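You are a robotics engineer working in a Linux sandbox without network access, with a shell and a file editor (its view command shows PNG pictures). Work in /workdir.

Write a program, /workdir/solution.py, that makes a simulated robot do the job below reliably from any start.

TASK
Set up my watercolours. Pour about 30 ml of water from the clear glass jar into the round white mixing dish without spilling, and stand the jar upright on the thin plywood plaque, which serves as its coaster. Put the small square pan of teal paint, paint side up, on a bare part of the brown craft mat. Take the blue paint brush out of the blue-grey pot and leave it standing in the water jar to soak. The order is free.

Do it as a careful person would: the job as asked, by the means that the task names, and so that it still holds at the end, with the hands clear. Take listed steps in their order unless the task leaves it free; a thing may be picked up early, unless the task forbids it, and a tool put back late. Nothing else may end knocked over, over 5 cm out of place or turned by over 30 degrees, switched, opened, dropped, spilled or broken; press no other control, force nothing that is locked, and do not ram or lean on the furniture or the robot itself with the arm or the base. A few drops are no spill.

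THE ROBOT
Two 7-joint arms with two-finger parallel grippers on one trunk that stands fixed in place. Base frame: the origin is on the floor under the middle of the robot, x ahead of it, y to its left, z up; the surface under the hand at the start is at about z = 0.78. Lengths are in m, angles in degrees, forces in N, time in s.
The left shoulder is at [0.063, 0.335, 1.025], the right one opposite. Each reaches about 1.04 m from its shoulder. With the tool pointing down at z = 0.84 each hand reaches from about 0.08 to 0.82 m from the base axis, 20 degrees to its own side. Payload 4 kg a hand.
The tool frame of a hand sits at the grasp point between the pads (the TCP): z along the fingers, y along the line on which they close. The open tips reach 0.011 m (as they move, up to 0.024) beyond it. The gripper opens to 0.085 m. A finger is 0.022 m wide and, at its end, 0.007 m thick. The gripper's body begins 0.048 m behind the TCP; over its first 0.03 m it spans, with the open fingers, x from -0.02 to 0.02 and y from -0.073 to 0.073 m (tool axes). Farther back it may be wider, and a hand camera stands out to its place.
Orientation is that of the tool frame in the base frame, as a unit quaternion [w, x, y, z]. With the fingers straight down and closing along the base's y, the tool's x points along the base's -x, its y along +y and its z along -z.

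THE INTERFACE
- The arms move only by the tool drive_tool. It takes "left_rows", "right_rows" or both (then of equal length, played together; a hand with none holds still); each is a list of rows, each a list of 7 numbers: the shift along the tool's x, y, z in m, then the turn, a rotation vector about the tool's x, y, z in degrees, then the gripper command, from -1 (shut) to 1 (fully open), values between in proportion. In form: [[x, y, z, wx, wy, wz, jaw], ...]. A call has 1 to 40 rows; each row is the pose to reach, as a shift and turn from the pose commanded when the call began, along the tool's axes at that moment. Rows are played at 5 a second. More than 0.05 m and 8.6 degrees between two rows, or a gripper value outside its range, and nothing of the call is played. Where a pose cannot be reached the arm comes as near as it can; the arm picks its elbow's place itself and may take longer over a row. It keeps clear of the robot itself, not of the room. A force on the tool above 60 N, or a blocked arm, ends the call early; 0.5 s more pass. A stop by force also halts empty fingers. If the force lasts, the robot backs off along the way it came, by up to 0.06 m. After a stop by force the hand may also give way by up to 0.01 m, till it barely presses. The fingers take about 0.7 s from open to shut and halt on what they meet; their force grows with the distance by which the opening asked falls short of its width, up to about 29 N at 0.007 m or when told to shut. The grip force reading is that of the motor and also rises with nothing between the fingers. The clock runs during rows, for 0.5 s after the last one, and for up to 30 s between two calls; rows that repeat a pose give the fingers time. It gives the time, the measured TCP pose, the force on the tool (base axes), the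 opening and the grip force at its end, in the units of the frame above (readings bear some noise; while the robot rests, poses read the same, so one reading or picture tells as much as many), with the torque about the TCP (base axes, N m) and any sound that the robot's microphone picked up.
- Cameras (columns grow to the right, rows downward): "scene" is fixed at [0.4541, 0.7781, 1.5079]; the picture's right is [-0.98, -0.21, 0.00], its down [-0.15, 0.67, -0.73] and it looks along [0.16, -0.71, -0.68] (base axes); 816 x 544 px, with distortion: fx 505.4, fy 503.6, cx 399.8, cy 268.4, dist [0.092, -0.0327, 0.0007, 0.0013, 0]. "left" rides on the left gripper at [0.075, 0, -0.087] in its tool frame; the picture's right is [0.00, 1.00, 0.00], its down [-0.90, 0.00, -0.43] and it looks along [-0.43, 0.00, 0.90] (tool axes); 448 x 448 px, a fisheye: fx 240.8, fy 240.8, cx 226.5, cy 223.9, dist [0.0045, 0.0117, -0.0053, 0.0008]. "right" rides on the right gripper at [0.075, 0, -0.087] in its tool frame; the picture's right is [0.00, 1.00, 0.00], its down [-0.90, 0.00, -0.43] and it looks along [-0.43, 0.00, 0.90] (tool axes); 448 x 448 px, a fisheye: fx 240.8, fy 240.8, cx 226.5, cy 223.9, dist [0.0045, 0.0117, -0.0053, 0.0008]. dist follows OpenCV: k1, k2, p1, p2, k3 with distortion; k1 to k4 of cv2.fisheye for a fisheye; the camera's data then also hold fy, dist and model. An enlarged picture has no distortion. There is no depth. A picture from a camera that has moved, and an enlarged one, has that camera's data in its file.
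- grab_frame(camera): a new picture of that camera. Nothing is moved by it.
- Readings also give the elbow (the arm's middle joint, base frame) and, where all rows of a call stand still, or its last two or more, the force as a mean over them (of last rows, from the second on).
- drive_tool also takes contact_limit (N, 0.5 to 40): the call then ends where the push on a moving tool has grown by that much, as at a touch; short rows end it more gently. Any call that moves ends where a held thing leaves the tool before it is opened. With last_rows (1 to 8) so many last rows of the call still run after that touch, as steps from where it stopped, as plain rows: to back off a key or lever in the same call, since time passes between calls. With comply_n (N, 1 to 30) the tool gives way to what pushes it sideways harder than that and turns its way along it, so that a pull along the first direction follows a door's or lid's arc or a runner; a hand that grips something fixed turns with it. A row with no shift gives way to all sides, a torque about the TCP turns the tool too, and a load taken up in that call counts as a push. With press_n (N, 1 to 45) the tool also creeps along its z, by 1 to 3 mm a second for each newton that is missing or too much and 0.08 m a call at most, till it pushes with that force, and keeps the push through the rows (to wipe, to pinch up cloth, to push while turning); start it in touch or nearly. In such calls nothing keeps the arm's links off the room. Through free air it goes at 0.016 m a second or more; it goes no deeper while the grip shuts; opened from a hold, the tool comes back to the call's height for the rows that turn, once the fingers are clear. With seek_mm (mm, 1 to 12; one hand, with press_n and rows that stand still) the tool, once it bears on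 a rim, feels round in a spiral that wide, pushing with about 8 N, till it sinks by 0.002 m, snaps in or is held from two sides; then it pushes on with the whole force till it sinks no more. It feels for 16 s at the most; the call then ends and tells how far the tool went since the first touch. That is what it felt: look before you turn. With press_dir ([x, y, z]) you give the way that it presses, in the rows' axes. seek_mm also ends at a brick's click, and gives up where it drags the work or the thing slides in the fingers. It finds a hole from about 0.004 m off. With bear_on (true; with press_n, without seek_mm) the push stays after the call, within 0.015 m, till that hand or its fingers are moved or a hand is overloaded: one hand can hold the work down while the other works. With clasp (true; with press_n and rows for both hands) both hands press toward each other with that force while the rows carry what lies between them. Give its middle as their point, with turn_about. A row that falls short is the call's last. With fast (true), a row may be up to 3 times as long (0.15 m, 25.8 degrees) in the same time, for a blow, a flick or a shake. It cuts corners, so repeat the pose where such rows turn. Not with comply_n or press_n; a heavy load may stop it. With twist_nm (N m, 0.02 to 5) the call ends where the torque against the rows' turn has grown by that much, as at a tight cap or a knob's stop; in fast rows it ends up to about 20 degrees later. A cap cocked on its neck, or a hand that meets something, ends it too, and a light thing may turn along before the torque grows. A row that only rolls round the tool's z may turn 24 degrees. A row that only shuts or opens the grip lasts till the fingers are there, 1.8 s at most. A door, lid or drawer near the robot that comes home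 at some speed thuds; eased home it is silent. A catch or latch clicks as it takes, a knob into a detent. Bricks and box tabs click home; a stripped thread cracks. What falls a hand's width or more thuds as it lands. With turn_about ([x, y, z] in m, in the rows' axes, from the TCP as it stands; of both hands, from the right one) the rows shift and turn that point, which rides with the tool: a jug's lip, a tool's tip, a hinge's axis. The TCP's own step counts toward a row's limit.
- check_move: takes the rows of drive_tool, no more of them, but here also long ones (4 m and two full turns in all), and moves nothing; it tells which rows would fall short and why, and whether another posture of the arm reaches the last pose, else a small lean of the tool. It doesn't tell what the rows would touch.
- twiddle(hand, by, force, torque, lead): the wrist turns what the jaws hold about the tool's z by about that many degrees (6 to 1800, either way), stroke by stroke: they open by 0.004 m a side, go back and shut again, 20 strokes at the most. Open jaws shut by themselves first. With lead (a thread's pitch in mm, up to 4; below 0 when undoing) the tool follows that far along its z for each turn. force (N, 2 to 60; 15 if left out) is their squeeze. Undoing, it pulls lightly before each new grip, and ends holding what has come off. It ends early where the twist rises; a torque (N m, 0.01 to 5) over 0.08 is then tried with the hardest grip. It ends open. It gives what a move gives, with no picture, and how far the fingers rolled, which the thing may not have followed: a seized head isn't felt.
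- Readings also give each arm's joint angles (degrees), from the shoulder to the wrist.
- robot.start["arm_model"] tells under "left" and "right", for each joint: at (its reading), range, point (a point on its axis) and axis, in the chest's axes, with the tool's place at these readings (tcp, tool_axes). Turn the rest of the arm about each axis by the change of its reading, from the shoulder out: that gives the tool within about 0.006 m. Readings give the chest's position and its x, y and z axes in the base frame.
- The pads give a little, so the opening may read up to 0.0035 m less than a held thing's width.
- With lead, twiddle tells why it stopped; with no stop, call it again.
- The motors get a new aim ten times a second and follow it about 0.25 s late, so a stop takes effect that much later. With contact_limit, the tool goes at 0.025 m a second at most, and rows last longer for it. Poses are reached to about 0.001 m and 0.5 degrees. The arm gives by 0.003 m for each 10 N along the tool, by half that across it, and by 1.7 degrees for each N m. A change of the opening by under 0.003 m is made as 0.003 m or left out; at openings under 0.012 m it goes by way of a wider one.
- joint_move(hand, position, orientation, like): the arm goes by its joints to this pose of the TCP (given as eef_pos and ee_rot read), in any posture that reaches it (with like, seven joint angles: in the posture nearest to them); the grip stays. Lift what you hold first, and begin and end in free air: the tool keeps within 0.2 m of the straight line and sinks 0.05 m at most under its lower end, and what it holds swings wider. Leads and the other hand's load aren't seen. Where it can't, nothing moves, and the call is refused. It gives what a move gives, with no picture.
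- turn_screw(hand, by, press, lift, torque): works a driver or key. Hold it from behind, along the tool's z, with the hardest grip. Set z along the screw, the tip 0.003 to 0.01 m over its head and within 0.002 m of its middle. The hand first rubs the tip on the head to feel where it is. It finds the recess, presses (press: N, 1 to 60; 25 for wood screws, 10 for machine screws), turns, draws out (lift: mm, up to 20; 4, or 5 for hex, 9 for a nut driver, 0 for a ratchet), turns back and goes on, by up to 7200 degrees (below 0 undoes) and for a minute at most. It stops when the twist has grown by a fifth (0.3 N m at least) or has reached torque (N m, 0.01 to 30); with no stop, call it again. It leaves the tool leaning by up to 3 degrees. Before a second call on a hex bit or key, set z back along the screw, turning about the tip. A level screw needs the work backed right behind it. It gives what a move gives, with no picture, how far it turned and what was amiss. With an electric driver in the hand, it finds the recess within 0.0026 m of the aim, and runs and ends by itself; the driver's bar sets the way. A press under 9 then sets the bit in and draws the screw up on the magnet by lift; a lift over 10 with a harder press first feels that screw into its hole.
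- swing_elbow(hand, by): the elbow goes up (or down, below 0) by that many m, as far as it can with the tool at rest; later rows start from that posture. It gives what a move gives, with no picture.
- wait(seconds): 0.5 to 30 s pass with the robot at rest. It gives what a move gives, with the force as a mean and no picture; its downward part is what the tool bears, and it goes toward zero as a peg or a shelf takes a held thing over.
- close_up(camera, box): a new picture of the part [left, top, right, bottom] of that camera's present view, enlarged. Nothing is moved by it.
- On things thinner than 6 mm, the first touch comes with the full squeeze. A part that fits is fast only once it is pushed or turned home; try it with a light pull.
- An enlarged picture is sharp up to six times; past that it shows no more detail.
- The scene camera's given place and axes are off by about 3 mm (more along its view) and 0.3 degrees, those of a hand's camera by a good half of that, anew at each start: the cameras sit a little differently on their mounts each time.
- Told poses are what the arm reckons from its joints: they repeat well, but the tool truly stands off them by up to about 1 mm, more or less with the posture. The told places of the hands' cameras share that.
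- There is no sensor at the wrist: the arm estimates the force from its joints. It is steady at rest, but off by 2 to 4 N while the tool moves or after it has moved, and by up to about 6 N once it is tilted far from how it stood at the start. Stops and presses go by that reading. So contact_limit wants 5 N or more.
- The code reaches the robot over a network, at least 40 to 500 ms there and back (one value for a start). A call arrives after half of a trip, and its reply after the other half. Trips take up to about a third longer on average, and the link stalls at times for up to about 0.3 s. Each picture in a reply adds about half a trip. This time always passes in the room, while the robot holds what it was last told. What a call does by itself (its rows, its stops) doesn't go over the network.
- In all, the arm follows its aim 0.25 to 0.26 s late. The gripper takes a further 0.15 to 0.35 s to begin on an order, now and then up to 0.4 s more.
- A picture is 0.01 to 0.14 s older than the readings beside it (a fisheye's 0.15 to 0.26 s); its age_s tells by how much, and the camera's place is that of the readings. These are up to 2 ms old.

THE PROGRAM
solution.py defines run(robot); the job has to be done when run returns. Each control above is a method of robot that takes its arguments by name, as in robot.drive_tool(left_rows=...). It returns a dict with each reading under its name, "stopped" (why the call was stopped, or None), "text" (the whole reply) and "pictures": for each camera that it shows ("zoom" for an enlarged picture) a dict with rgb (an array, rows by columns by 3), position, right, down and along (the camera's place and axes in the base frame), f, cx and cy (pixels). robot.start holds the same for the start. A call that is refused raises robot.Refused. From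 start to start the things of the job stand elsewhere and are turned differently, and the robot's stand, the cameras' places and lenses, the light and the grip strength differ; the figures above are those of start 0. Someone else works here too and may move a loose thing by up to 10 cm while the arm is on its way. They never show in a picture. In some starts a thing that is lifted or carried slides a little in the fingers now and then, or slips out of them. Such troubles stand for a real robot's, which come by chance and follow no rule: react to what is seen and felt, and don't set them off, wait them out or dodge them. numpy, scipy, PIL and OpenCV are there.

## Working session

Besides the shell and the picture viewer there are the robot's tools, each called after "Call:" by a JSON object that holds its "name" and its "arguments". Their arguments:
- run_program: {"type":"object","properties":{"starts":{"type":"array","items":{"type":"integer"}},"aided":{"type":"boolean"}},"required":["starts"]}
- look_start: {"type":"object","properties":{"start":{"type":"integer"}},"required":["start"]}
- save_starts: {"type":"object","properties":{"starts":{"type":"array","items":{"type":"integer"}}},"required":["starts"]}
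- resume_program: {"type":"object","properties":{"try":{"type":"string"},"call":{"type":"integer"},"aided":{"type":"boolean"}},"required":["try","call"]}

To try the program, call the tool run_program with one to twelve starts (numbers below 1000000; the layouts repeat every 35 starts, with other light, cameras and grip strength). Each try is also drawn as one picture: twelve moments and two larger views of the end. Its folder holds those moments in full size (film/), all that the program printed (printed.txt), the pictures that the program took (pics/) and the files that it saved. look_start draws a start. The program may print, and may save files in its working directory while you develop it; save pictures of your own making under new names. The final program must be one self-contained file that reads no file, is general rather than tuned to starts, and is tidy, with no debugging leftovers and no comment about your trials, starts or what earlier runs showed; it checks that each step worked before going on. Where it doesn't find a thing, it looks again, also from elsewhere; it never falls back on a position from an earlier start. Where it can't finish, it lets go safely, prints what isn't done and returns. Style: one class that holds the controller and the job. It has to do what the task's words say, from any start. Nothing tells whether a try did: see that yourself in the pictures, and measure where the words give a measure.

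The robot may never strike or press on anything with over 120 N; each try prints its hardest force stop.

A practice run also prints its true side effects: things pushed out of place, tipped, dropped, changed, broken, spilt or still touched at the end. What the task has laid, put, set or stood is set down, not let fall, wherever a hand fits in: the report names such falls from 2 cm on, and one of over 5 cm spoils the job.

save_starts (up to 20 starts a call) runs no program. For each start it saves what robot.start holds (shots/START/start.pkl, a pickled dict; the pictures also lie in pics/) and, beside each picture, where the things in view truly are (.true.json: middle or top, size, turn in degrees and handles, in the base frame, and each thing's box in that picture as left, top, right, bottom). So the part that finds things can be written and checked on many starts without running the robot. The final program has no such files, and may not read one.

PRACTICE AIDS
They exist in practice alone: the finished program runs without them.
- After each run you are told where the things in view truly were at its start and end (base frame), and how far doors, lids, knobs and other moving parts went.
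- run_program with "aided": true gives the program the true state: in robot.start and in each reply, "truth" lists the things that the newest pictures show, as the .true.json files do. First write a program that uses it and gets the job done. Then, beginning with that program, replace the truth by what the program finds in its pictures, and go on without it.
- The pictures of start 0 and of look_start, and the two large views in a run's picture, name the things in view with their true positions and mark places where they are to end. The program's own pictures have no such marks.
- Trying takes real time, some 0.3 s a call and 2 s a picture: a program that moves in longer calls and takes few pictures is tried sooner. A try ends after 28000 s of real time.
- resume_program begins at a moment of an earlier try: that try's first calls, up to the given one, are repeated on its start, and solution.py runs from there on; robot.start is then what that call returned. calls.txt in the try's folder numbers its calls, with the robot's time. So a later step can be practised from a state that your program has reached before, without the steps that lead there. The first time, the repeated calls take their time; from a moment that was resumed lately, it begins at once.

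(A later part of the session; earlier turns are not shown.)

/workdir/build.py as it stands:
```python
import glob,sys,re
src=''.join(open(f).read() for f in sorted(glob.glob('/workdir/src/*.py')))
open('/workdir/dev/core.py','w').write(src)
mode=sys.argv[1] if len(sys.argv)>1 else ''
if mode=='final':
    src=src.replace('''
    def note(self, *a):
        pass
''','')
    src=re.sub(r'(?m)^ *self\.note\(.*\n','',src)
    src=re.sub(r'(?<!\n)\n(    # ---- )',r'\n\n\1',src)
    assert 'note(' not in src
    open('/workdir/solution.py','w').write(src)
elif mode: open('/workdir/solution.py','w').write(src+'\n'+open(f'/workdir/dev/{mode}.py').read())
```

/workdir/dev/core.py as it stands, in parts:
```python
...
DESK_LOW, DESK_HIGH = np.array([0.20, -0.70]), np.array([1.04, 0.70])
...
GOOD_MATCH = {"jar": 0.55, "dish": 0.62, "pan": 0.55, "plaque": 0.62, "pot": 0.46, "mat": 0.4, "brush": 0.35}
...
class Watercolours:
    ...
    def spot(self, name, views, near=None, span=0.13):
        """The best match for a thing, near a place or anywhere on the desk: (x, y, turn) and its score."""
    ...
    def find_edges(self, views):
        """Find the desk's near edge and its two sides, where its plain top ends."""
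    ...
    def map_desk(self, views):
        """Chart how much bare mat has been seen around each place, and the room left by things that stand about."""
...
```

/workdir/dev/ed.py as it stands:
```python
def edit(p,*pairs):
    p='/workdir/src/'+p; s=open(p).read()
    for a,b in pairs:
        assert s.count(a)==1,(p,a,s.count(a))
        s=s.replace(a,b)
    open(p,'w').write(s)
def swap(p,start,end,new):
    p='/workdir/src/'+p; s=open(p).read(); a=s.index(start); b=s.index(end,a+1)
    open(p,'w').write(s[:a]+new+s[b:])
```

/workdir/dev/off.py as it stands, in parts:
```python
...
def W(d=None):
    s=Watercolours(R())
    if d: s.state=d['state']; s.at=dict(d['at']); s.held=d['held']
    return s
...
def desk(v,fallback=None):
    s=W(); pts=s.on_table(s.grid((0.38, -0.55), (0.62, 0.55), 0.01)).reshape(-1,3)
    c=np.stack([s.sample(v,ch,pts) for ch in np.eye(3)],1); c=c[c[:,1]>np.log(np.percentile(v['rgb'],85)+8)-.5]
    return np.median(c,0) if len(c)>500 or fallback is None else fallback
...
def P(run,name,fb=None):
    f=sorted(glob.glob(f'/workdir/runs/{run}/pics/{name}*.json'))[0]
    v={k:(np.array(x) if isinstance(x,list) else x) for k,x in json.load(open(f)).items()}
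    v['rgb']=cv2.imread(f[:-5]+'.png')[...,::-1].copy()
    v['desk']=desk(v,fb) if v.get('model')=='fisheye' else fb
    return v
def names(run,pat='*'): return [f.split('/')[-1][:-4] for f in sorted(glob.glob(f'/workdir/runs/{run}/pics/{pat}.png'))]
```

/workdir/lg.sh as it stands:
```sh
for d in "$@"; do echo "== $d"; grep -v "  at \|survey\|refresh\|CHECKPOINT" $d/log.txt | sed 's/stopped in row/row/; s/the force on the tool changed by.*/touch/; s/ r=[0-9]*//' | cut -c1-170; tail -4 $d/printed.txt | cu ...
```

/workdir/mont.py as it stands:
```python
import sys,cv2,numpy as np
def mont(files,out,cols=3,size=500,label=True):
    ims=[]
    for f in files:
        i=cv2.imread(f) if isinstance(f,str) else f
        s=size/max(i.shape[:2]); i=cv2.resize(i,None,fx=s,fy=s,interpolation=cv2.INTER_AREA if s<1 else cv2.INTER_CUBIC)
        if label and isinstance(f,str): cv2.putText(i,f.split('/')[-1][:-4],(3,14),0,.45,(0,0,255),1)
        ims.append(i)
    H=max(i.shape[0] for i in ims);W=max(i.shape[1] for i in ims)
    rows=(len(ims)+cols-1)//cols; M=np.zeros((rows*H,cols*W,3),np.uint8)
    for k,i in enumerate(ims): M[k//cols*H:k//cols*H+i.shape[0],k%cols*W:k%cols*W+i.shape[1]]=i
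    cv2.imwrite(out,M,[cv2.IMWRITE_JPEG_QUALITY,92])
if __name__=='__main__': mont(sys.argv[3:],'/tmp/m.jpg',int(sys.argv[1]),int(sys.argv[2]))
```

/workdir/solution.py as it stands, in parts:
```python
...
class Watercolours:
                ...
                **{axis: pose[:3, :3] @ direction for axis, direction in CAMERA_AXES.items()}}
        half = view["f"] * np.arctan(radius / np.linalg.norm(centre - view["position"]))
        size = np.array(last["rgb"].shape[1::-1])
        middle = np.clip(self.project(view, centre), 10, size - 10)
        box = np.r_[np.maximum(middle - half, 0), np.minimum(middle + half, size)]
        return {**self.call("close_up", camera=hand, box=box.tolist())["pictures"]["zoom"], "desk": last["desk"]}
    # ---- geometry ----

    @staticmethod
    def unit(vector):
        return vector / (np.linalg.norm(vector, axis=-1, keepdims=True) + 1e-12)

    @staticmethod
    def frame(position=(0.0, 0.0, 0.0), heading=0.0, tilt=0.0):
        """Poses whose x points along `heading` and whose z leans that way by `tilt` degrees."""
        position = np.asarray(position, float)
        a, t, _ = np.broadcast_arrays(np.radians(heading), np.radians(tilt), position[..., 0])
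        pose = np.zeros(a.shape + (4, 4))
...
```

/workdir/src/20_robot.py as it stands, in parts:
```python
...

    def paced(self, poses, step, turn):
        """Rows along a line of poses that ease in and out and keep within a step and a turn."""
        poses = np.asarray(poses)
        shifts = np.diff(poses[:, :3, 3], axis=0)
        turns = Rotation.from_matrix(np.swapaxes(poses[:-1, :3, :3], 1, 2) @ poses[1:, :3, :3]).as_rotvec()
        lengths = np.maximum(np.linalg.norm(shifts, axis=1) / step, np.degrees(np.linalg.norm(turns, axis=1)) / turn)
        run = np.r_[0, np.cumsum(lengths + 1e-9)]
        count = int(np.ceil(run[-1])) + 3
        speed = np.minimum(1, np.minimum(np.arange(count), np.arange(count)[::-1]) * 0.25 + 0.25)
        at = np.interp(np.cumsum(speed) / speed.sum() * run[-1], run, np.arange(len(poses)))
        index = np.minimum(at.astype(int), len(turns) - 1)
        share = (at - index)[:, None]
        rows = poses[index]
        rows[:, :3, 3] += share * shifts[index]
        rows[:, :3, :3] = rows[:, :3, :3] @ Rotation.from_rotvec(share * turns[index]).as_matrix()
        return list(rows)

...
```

Call:
{"name": "run_program", "arguments": {"starts": [97,98,1041,1050,94,85,79,77], "aided": true}}

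```text
start 97: the program ran to its end; ended at 200 s after 104 calls; force stops 0; side effects: none; picture: runs/033_start97/film.png
truly, at the start (base frame, m): water jar middle [0.406, -0.153, 0.827], turned -124.0 degrees; mixing dish middle [0.516, -0.033, 0.793], turned 165.0 degrees; front plaque face top [0.359, -0.316, 0.784], turned 107.0 degrees; paint pan middle [0.371, 0.157, 0.787], turned -38.0 degrees; craft mat top [0.75, 0.23, 0.78], turned -90.0 degrees; paint brush middle [0.643, -0.234, 0.88], turned -90.0 degrees; water jar top [0.406, -0.153, 0.786], turned -124.0 degrees; ink bottle cap middle [0.618, -0.029, 0.829], turned -140.0 degrees; ink bottle middle [0.618, -0.029, 0.806], turned -140.0 degrees; plywood plaque middle [0.359, -0.316, 0.782], turned 104.0 degrees; marker middle [0.713, -0.021, 0.787], turned -73.0 degrees; brush pot middle [0.643, -0.208, 0.832], turned -90.0 degrees; cream card panel middle [0.771, 0.09, 0.781], its own corners [[0.674, 0.102, 0.781], [0.725, 0.003, 0.781], [0.869, 0.078, 0.781], [0.818, 0.176, 0.781]], 100% lying open; marker cap middle [0.77, -0.003, 0.787], turned -73.0 degrees; dictionary page middle [0.757, 0.152, 0.781], its own corners [[0.647, 0.215, 0.781], [0.668, 0.061, 0.783], [0.867, 0.09, 0.783], [0.847, 0.242, 0.781]], 100% lying open; screw handle middle [0.755, -0.506, 1.001], turned to 0.0 degrees (shut 0.0, open 360.0)
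truly, at the end (base frame, m): water jar middle [0.358, -0.316, 0.831], turned 137.0 degrees; mixing dish middle [0.516, -0.033, 0.793], turned 165.0 degrees; front plaque face top [0.359, -0.316, 0.784], turned 108.0 degrees; paint pan middle [0.371, 0.157, 0.787], turned -38.0 degrees; craft mat top [0.75, 0.23, 0.78], turned -90.0 degrees; paint brush middle [0.643, -0.234, 0.88], turned -90.0 degrees; water jar top [0.358, -0.316, 0.79], turned 137.0 degrees; plywood plaque middle [0.359, -0.316, 0.782], turned 105.0 degrees; brush pot middle [0.643, -0.208, 0.832], turned -90.0 degrees; ink bottle cap middle [0.618, -0.029, 0.829], turned -140.0 degrees; ink bottle middle [0.618, -0.029, 0.806], turned -140.0 degrees
truly, parts that move: screw handle turns from 0 (shut) to 360 (open) degrees: 0 at the start, 0 to 0 on the way, 0 at the end; press platen slides from 0 (shut) to 41 (open) mm: 0 at the start, 0 to 0 on the way, 0 at the end
Trouble: the jar has slid too far in the fingers to pour from.
Done; 27 ml went into the dish.

start 98: the program ran to its end; ended at 129 s after 67 calls; force stops 0; side effects: none; picture: runs/033_start98/film.png
truly, at the start (base frame, m): water jar middle [0.512, -0.122, 0.827], turned 84.0 degrees; mixing dish middle [0.401, 0.073, 0.793], turned -169.0 degrees; front plaque face top [0.34, -0.262, 0.784], turned 5.0 degrees; paint pan middle [0.466, 0.381, 0.787], turned 11.0 degrees; craft mat top [0.75, 0.23, 0.78], turned -90.0 degrees; paint brush middle [0.643, -0.234, 0.88], turned -90.0 degrees; water jar top [0.512, -0.122, 0.786], turned 84.0 degrees; plywood plaque middle [0.34, -0.262, 0.782], turned 2.0 degrees; ink bottle cap middle [0.618, -0.029, 0.829], turned -140.0 degrees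; ink bottle middle [0.618, -0.029, 0.806], turned -140.0 degrees; brush pot middle [0.643, -0.208, 0.832], turned -90.0 degrees; white journal card middle [0.731, 0.259, 0.781], its own corners [[0.632, 0.333, 0.781], [0.626, 0.194, 0.781], [0.829, 0.185, 0.781], [0.835, 0.324, 0.781]], 100% lying open; marker middle [0.713, -0.021, 0.787], turned -73.0 degrees; dictionary page middle [0.757, 0.152, 0.781], its own corners [[0.647, 0.215, 0.781], [0.668, 0.061, 0.783], [0.867, 0.09, 0.783], [0.847, 0.242, 0.781]], 100% lying open; cream card panel middle [0.771, 0.09, 0.781], its own corners [[0.674, 0.102, 0.781], [0.725, 0.003, 0.781], [0.869, 0.078, 0.781], [0.818, 0.176, 0.781]], 100% lying open
truly, at the end (base frame, m): water jar middle [0.344, -0.26, 0.831], turned 64.0 degrees; mixing dish middle [0.401, 0.073, 0.793], turned -169.0 degrees; front plaque face top [0.34, -0.261, 0.784], turned 5.0 degrees; paint pan middle [0.466, 0.381, 0.787], turned 11.0 degrees; craft mat top [0.75, 0.23, 0.78], turned -90.0 degrees; paint brush middle [0.643, -0.234, 0.88], turned -90.0 degrees; water jar top [0.344, -0.26, 0.79], turned 64.0 degrees; plywood plaque middle [0.34, -0.261, 0.782], turned 2.0 degrees; brush pot middle [0.643, -0.208, 0.832], turned -90.0 degrees; ink bottle cap middle [0.618, -0.029, 0.829], turned -140.0 degrees; ink bottle middle [0.618, -0.029, 0.806], turned -140.0 degrees
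truly, parts that move: screw handle turns from 0 (shut) to 360 (open) degrees: 0 at the start, 0 to 0 on the way, 0 at the end
Done; 28 ml went into the dish.

start 1041: the program ran to its end; ended at 122 s after 68 calls; force stops 0; side effects: none; picture: runs/033_start1041/film.png
truly, at the start (base frame, m): water jar middle [0.382, 0.044, 0.827], turned 2.0 degrees; mixing dish middle [0.524, 0.01, 0.793], turned -14.0 degrees; front plaque face top [0.43, -0.172, 0.784], turned -48.0 degrees; paint pan middle [0.368, 0.434, 0.787], turned 1.0 degrees; craft mat top [0.8, 0.28, 0.78], turned -90.0 degrees; paint brush middle [0.693, -0.184, 0.88], turned -90.0 degrees; water jar top [0.382, 0.044, 0.786], turned 2.0 degrees; plywood plaque middle [0.43, -0.172, 0.782], turned -51.0 degrees; ink bottle cap middle [0.668, 0.021, 0.829], turned -140.0 degrees; brush pot middle [0.693, -0.158, 0.832], turned -90.0 degrees; ink bottle middle [0.668, 0.021, 0.806], turned -140.0 degrees; marker middle [0.763, 0.029, 0.787], turned -73.0 degrees
truly, at the end (base frame, m): water jar middle [0.43, -0.175, 0.831], turned 17.0 degrees; mixing dish middle [0.524, 0.01, 0.793], turned -14.0 degrees; front plaque face top [0.43, -0.172, 0.784], turned -48.0 degrees; paint pan middle [0.368, 0.434, 0.787], turned 1.0 degrees; craft mat top [0.8, 0.28, 0.78], turned -90.0 degrees; paint brush middle [0.693, -0.184, 0.88], turned -90.0 degrees; water jar top [0.43, -0.175, 0.79], turned 17.0 degrees; plywood plaque middle [0.43, -0.172, 0.782], turned -51.0 degrees; brush pot middle [0.693, -0.158, 0.832], turned -90.0 degrees; ink bottle cap middle [0.668, 0.021, 0.829], turned -140.0 degrees
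truly, parts that move: screw handle turns from 0 (shut) to 360 (open) degrees: 0 at the start, 0 to 0 on the way, 0 at the end
Done; 29 ml went into the dish.

start 1050: the program ran to its end; ended at 299 s after 171 calls; force stops 0; side effects: none; picture: runs/033_start1050/film.png
truly, at the start (base frame, m): water jar middle [0.625, -0.042, 0.827], turned -100.0 degrees; mixing dish middle [0.575, 0.078, 0.793], turned -8.0 degrees; front plaque face top [0.556, -0.366, 0.784], turned 142.0 degrees; paint pan middle [0.581, 0.253, 0.787], turned 125.0 degrees; craft mat top [0.85, 0.28, 0.78], turned -90.0 degrees; paint brush middle [0.743, -0.184, 0.88], turned -90.0 degrees; water jar top [0.625, -0.042, 0.786], turned -100.0 degrees; ink bottle cap middle [0.718, 0.021, 0.829], turned -140.0 degrees; plywood plaque middle [0.556, -0.366, 0.782], turned 139.0 degrees; ink bottle middle [0.718, 0.021, 0.806], turned -140.0 degrees; brush pot middle [0.743, -0.158, 0.832], turned -90.0 degrees
truly, at the end (base frame, m): water jar middle [0.561, -0.371, 0.831], turned -105.0 degrees; mixing dish middle [0.576, 0.074, 0.793], turned -9.0 degrees; front plaque face top [0.556, -0.367, 0.784], turned 142.0 degrees; paint pan middle [0.581, 0.253, 0.787], turned 125.0 degrees; craft mat top [0.85, 0.28, 0.78], turned -90.0 degrees; paint brush middle [0.743, -0.184, 0.88], turned -90.0 degrees; water jar top [0.561, -0.371, 0.79], turned -105.0 degrees; plywood plaque middle [0.556, -0.367, 0.782], turned 139.0 degrees
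truly, parts that move: press platen slides from 0 (shut) to 41 (open) mm: 0 at the start, 0 to 0 on the way, 0 at the end; screw handle turns from 0 (shut) to 360 (open) degrees: 0 at the start, 0 to 0 on the way, 0 at the end
Trouble: the jar has slid in the fingers while it poured.
Trouble: the jar has slid too far in the fingers to pour from.
Done; 31 ml went into the dish.

start 94: the program ran to its end; ended at 139 s after 67 calls; force stops 0; side effects: none; picture: runs/033_start94/film.png
truly, at the start (base frame, m): water jar middle [0.327, -0.123, 0.827], turned -105.0 degrees; mixing dish middle [0.436, 0.207, 0.793], turned -113.0 degrees; front plaque face top [0.36, -0.413, 0.784], turned -42.0 degrees; paint pan middle [0.364, 0.357, 0.787], turned 72.0 degrees; craft mat top [0.75, 0.28, 0.78], turned -90.0 degrees; paint brush middle [0.643, -0.184, 0.88], turned -90.0 degrees; water jar top [0.327, -0.123, 0.786], turned -105.0 degrees; brush pot middle [0.643, -0.158, 0.832], turned -90.0 degrees; plywood plaque middle [0.36, -0.413, 0.782], turned -45.0 degrees; ink bottle cap middle [0.618, 0.021, 0.829], turned -140.0 degrees; screw handle middle [0.755, -0.456, 1.001], turned to 0.0 degrees (shut 0.0, open 360.0); ink bottle middle [0.618, 0.021, 0.806], turned -140.0 degrees
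truly, at the end (base frame, m): water jar middle [0.363, -0.412, 0.831], turned -85.0 degrees; mixing dish middle [0.436, 0.207, 0.793], turned -113.0 degrees; front plaque face top [0.359, -0.413, 0.784], turned -42.0 degrees; paint pan middle [0.364, 0.357, 0.787], turned 72.0 degrees; craft mat top [0.75, 0.28, 0.78], turned -90.0 degrees; paint brush middle [0.643, -0.184, 0.88], turned -90.0 degrees; water jar top [0.363, -0.412, 0.79], turned -85.0 degrees; brush pot middle [0.643, -0.158, 0.832], turned -90.0 degrees; ink bottle cap middle [0.618, 0.021, 0.829], turned -140.0 degrees; plywood plaque middle [0.359, -0.413, 0.782], turned -45.0 degrees; ink bottle middle [0.618, 0.021, 0.806], turned -140.0 degrees
truly, parts that move: screw handle turns from 0 (shut) to 360 (open) degrees: 0 at the start, 0 to 0 on the way, 0 at the end; press platen slides from 0 (shut) to 41 (open) mm: 0 at the start, 0 to 0 on the way, 0 at the end
Done; 29 ml went into the dish.

start 85: the program ran to its end; ended at 131 s after 67 calls; force stops 0; side effects: none; picture: runs/033_start85/film.png
truly, at the start (base frame, m): water jar middle [0.428, -0.133, 0.827], turned -151.0 degrees; mixing dish middle [0.537, 0.174, 0.793], turned -85.0 degrees; front plaque face top [0.484, -0.391, 0.784], turned -175.0 degrees; paint pan middle [0.383, 0.283, 0.787], turned -121.0 degrees; craft mat top [0.8, 0.28, 0.78], turned -90.0 degrees; paint brush middle [0.693, -0.183, 0.88], turned -90.0 degrees; water jar top [0.428, -0.133, 0.786], turned -151.0 degrees; ink bottle cap middle [0.668, 0.022, 0.829], turned -140.0 degrees; plywood plaque middle [0.484, -0.391, 0.782], turned -178.0 degrees; ink bottle middle [0.668, 0.022, 0.806], turned -140.0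 degrees; brush pot middle [0.693, -0.158, 0.832], turned -90.0 degrees; marker middle [0.763, 0.029, 0.787], turned -73.0 degrees
truly, at the end (base frame, m): water jar middle [0.486, -0.393, 0.831], turned -120.0 degrees; mixing dish middle [0.537, 0.174, 0.793], turned -85.0 degrees; front plaque face top [0.484, -0.391, 0.784], turned -175.0 degrees; paint pan middle [0.383, 0.283, 0.787], turned -121.0 degrees; craft mat top [0.8, 0.28, 0.78], turned -90.0 degrees; paint brush middle [0.693, -0.183, 0.88], turned -90.0 degrees; water jar top [0.486, -0.393, 0.79], turned -120.0 degrees; plywood plaque middle [0.484, -0.391, 0.782], turned -178.0 degrees; brush pot middle [0.693, -0.158, 0.832], turned -90.0 degrees; ink bottle cap middle [0.668, 0.022, 0.829], turned -140.0 degrees
truly, parts that move: screw handle turns from 0 (shut) to 360 (open) degrees: 0 at the start, 0 to 0 on the way, 0 at the end; press platen slides from 0 (shut) to 41 (open) mm: 0 at the start, 0 to 0 on the way, 0 at the end
Done; 31 ml went into the dish.

start 79: the program ran to its end; ended at 135 s after 69 calls; force stops 0; side effects: none; picture: runs/033_start79/film.png
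truly, at the start (base frame, m): water jar middle [0.55, -0.106, 0.827], turned 16.0 degrees; mixing dish middle [0.457, 0.294, 0.793], turned 77.0 degrees; front plaque face top [0.452, -0.415, 0.784], turned 55.0 degrees; paint pan middle [0.511, 0.47, 0.787], turned 99.0 degrees; craft mat top [0.85, 0.28, 0.78], turned -90.0 degrees; paint brush middle [0.743, -0.183, 0.88], turned -90.0 degrees; water jar top [0.55, -0.106, 0.786], turned 16.0 degrees; brush pot middle [0.743, -0.158, 0.832], turned -90.0 degrees; plywood plaque middle [0.452, -0.415, 0.782], turned 52.0 degrees; ink bottle cap middle [0.718, 0.022, 0.829], turned -140.0 degrees; ink bottle middle [0.718, 0.022, 0.806], turned -140.0 degrees; screw handle middle [0.855, -0.456, 1.001], turned to 0.0 degrees (shut 0.0, open 360.0); marker middle [0.813, 0.029, 0.787], turned -73.0 degrees
truly, at the end (base frame, m): water jar middle [0.452, -0.413, 0.831], turned -44.0 degrees; mixing dish middle [0.457, 0.294, 0.793], turned 76.0 degrees; front plaque face top [0.452, -0.415, 0.784], turned 55.0 degrees; paint pan middle [0.511, 0.47, 0.787], turned 99.0 degrees; craft mat top [0.85, 0.28, 0.78], turned -90.0 degrees; paint brush middle [0.743, -0.183, 0.88], turned -90.0 degrees; water jar top [0.452, -0.413, 0.79], turned -44.0 degrees; plywood plaque middle [0.452, -0.415, 0.782], turned 52.0 degrees
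truly, parts that move: screw handle turns from 0 (shut) to 360 (open) degrees: 0 at the start, 0 to 0 on the way, 0 at the end; press platen slides from 0 (shut) to 41 (open) mm: 0 at the start, 0 to 0 on the way, 0 at the end
Done; 28 ml went into the dish.

start 77: the program ran to its end; ended at 242 s after 118 calls; force stops 0; side effects: none; picture: runs/033_start77/film.png
truly, at the start (base frame, m): water jar middle [0.332, 0.049, 0.827], turned -122.0 degrees; mixing dish middle [0.503, 0.078, 0.793], turned -35.0 degrees; front plaque face top [0.474, -0.328, 0.784], turned 171.0 degrees; paint pan middle [0.522, 0.344, 0.787], turned 106.0 degrees; craft mat top [0.75, 0.28, 0.78], turned -90.0 degrees; paint brush middle [0.643, -0.184, 0.88], turned -90.0 degrees; water jar top [0.332, 0.049, 0.786], turned -122.0 degrees; plywood plaque middle [0.474, -0.328, 0.782], turned 168.0 degrees; brush pot middle [0.643, -0.158, 0.832], turned -90.0 degrees; ink bottle cap middle [0.618, 0.021, 0.829], turned -140.0 degrees; screw handle middle [0.755, -0.456, 1.001], turned to 0.0 degrees (shut 0.0, open 360.0); ink bottle middle [0.618, 0.021, 0.806], turned -140.0 degrees; press platen middle [0.755, -0.44, 0.859], slid to 0.0 (shut 0.0, open 0.041); marker middle [0.713, 0.029, 0.787], turned -73.0 degrees; dictionary page middle [0.757, 0.202, 0.781], its own corners [[0.647, 0.265, 0.781], [0.668, 0.111, 0.783], [0.867, 0.14, 0.783], [0.847, 0.292, 0.781]], 100% lying open
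truly, at the end (base frame, m): water jar middle [0.478, -0.325, 0.831], turned -87.0 degrees; mixing dish middle [0.503, 0.078, 0.793], turned -35.0 degrees; front plaque face top [0.473, -0.328, 0.784], turned 172.0 degrees; paint pan middle [0.522, 0.344, 0.787], turned 106.0 degrees; craft mat top [0.75, 0.28, 0.78], turned -90.0 degrees; paint brush middle [0.643, -0.184, 0.88], turned -90.0 degrees; water jar top [0.478, -0.325, 0.79], turned -87.0 degrees; plywood plaque middle [0.473, -0.328, 0.782], turned 169.0 degrees; brush pot middle [0.643, -0.158, 0.832], turned -90.0 degrees; ink bottle cap middle [0.618, 0.021, 0.829], turned -140.0 degrees; ink bottle middle [0.618, 0.021, 0.806], turned -140.0 degrees
truly, parts that move: screw handle turns from 0 (shut) to 360 (open) degrees: 0 at the start, 0 to 0 on the way, 0 at the end; press platen slides from 0 (shut) to 41 (open) mm: 0 at the start, 0 to 0 on the way, 0 at the end
Trouble: the jar has slid in the fingers while it poured.
Done; 32 ml went into the dish.
```

```bash
cd /workdir && for d in runs/033_*; do echo "== $d"; grep -B1 "poured \|TOOK\|TROUBLE" $d/log.txt | grep "poured \|TOOK\|TROUBLE\|ready" | sed 's/ r=[0-9]*//' | cut -c1-110; done
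```

```text
== runs/033_start1041
[22 t=49] TOOK jar left -100 0.0725 30.8
[40 t=81] ready [-0.7 -0.1 -1. ] [ 0.  -2.7 -0. ]
[40 t=81] poured left 28.722
== runs/033_start1050
[21 t=48] TOOK jar left -50 0.0725 21.5
[39 t=82] ready [-3.6 -1.1 -1.1] [-0.5 -6.9  0. ]
[39 t=82] poured left 1.916
[39 t=82] TROUBLE the jar has slid in the fingers while it poured
[70 t=130] TOOK jar left -80 0.0741 20.8
[93 t=166] ready [-2.  -0.2 -0.8] [ -0.4 -10.7   0. ]
[93 t=166] TROUBLE the jar has slid too far in the fingers to pour from
[125 t=219] TOOK jar left -80 0.0741 20.8
[143 t=251] ready [0.2 1.  0. ] [0.1 0.3 0. ]
[143 t=251] poured left 30.981
== runs/033_start77
[22 t=57] TOOK jar left -120 0.0724 21.6
[40 t=94] ready [-3.7  0.8 -2.8] [ 0.2 -5.7 -0. ]
[40 t=94] poured left 19.583
[40 t=94] TROUBLE the jar has slid in the fingers while it poured
[72 t=157] TOOK jar left -70 0.0736 22.0
[90 t=193] ready [ 0.5 -0.1  0.1] [-0.1  0.3  0. ]
[90 t=193] poured left 32.017
== runs/033_start79
[22 t=51] TOOK jar left -10 0.072 20.9
[41 t=90] ready [-0.4  1.2  0.1] [0.1 0.3 0. ]
[41 t=90] poured left 28.263
== runs/033_start85
[21 t=48] TOOK jar left -100 0.0725 22.8
[39 t=83] ready [ 0.4 -0.1 -1. ] [0.  0.4 0. ]
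[39 t=83] poured left 31.095
== runs/033_start94
[21 t=54] TOOK jar left -105 0.0721 28.0
[39 t=92] ready [ 0.1 -0.  -0. ] [-0.   0.2  0. ]
[39 t=92] poured left 28.847
== runs/033_start97
[22 t=54] TOOK jar left -100 0.0725 19.9
[31 t=70] ready [ -0.8   0.8 -19.1] [ 0.2 -0.   0. ]
[31 t=70] TROUBLE the jar has slid too far in the fingers to pour from
[58 t=119] TOOK jar left 30 0.074 19.7
[76 t=156] ready [ 0.1 -0.2  0.1] [0.2 0.2 0. ]
[76 t=156] poured left 27.116
== runs/033_start98
[22 t=52] TOOK jar left -70 0.0719 25.9
[40 t=88] ready [ 0.1 -0.1 -0. ] [-0.   0.2  0. ]
[40 t=88] poured left 28.43
```

```bash
cd /workdir && cat > /tmp/a.py <<'E'
exec(open('/workdir/dev/off.py').read())
import os
from multiprocessing import Pool
def gain(v,level):
    g=level/(np.exp(v['desk'][2])-8); v=dict(v); v['rgb']=np.clip(v['rgb']*g,0,255).astype(np.uint8); v['desk']=desk(v); return v
def one(run):
    n=[x for x in names(run) if x.endswith(('left','right')) and not x.startswith('000')][:2]
    vs=[P(run,x) for x in n]; s=W(); s.find_edges(vs); K=('dish','jar','mat','pan','plaque','pot')
    for k in K: s.at[k]=s.spot(k,vs)[0]
    ref=dict(s.at); out=[]
    for lv in ((215,None),(None,215),(230,None),(None,230)):
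        ws=[gain(v,l) if l else v for v,l in zip(vs,lv)]; s=W(); s.find_edges(ws); bad=[]
        for k in K:
            p,sc=s.spot(k,ws); e=np.linalg.norm(p[:2]-ref[k][:2])
            if sc<GOOD_MATCH[k] or e>(.02 if k=='mat' else .01): bad.append(f'{k}:{sc:.2f}/{e*1000:.0f}')
            s.at[k]=ref[k]
        s.seen=set(K); s.map_desk(ws)
        top=(s.room<=-0.0079).sum(-1); xs=DESK_LOW[0]+np.arange(top.shape[0])*.012; ys=DESK_LOW[1]+np.arange(top.shape[1])*.012
        front=int((top[(xs<s.desk_low[0]+.27)][:,(ys>-.45)&(ys<.56)]>0).sum())
        out.append(' '.join(bad)+f' f{front} m{s.bare_mat.max()*1000:.0f}')
    return run+' | '+' | '.join(out)
runs=sorted(os.path.basename(r) for r in glob.glob('/workdir/runs/031_*'))
with Pool(2) as p:
    for r in p.imap(one,runs): print(r)
E
time ./py /tmp/a.py
```

```text
031_start1039 |  f2 m68 |  f2 m68 |  f2 m68 |  f52 m68
031_start1040 |  f0 m60 |  f0 m60 |  f0 m58 |  f118 m60
031_start1041 |  f0 m64 |  f0 m64 |  f0 m64 | plaque:0.47/9 f0 m64
031_start1042 |  f0 m64 |  f0 m65 |  f0 m60 |  f0 m65
031_start1043 |  f0 m64 |  f1 m64 |  f1 m64 | plaque:0.67/1071 f114 m64
031_start1044 |  f0 m64 |  f4 m64 |  f0 m62 |  f95 m64
031_start1045 |  f0 m60 |  f0 m61 |  f0 m60 |  f0 m61
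031_start1046 |  f0 m64 |  f0 m64 |  f0 m64 | plaque:0.55/3 f0 m64
031_start1047 |  f1 m68 |  f1 m68 |  f1 m68 |  f1 m68
031_start1048 |  f0 m51 |  f0 m60 |  f0 m51 |  f0 m60
031_start1049 |  f0 m64 |  f0 m64 |  f0 m64 |  f0 m64
031_start1050 |  f0 m60 |  f0 m60 |  f0 m60 |  f0 m60
real	2m55.378s
user	5m25.063s
sys	0m19.273s
```

```bash
cd /workdir && python3 build.py final && awk 'length>120{print FILENAME": "FNR}' solution.py; grep -n "open(\|note(\|truth\|pickle\|Spy" solution.py; python3 - <<'E'
import ast,re
src=open('/workdir/solution.py').read(); t=ast.parse(src)
consts=[n.id for s in t.body if isinstance(s,ast.Assign) for x in s.targets for n in ast.walk(x) if isinstance(n,ast.Name)]
print('unused consts',[c for c in consts if len(re.findall(r'\b'+c+r'\b',src))<2])
cls=[s for s in t.body if isinstance(s,ast.ClassDef)]; print(len(cls),'class')
print('unused methods',[f.name for f in cls[0].body if isinstance(f,ast.FunctionDef) and f.name not in('__init__','run') and not re.search(r'self\.'+f.name+r'\b',src)])
for f in ast.walk(t):
    if isinstance(f,ast.FunctionDef):
        st={n.id for n in ast.walk(f) if isinstance(n,ast.Name) and isinstance(n.ctx,ast.Store)}|{a.arg for a in f.args.args}; ld={n.id for n in ast.walk(f) if isinstance(n,ast.Name) and isinstance(n.ctx,ast.Load)}
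        if st-ld-{'_'}: print(f.name,st-ld-{'_'})
E
cp solution.py /tmp/final_034.py
```

```text
unused consts []
1 class
unused methods []
paced {'self'}
outline_score {'total'}
```

```bash
cd /workdir && cat > /tmp/e.py <<'E'
import sys; sys.path.insert(0,'/workdir/dev')
from ed import edit
edit('20_robot.py',("    def paced(self, poses, step, turn):","    @staticmethod\n    def paced(poses, step, turn):"))
E
python3 /tmp/e.py && python3 build.py final && cp solution.py /tmp/final_034.py && diff /tmp/final_031.py solution.py | grep -c '^[<>]'
```

```text
37
```

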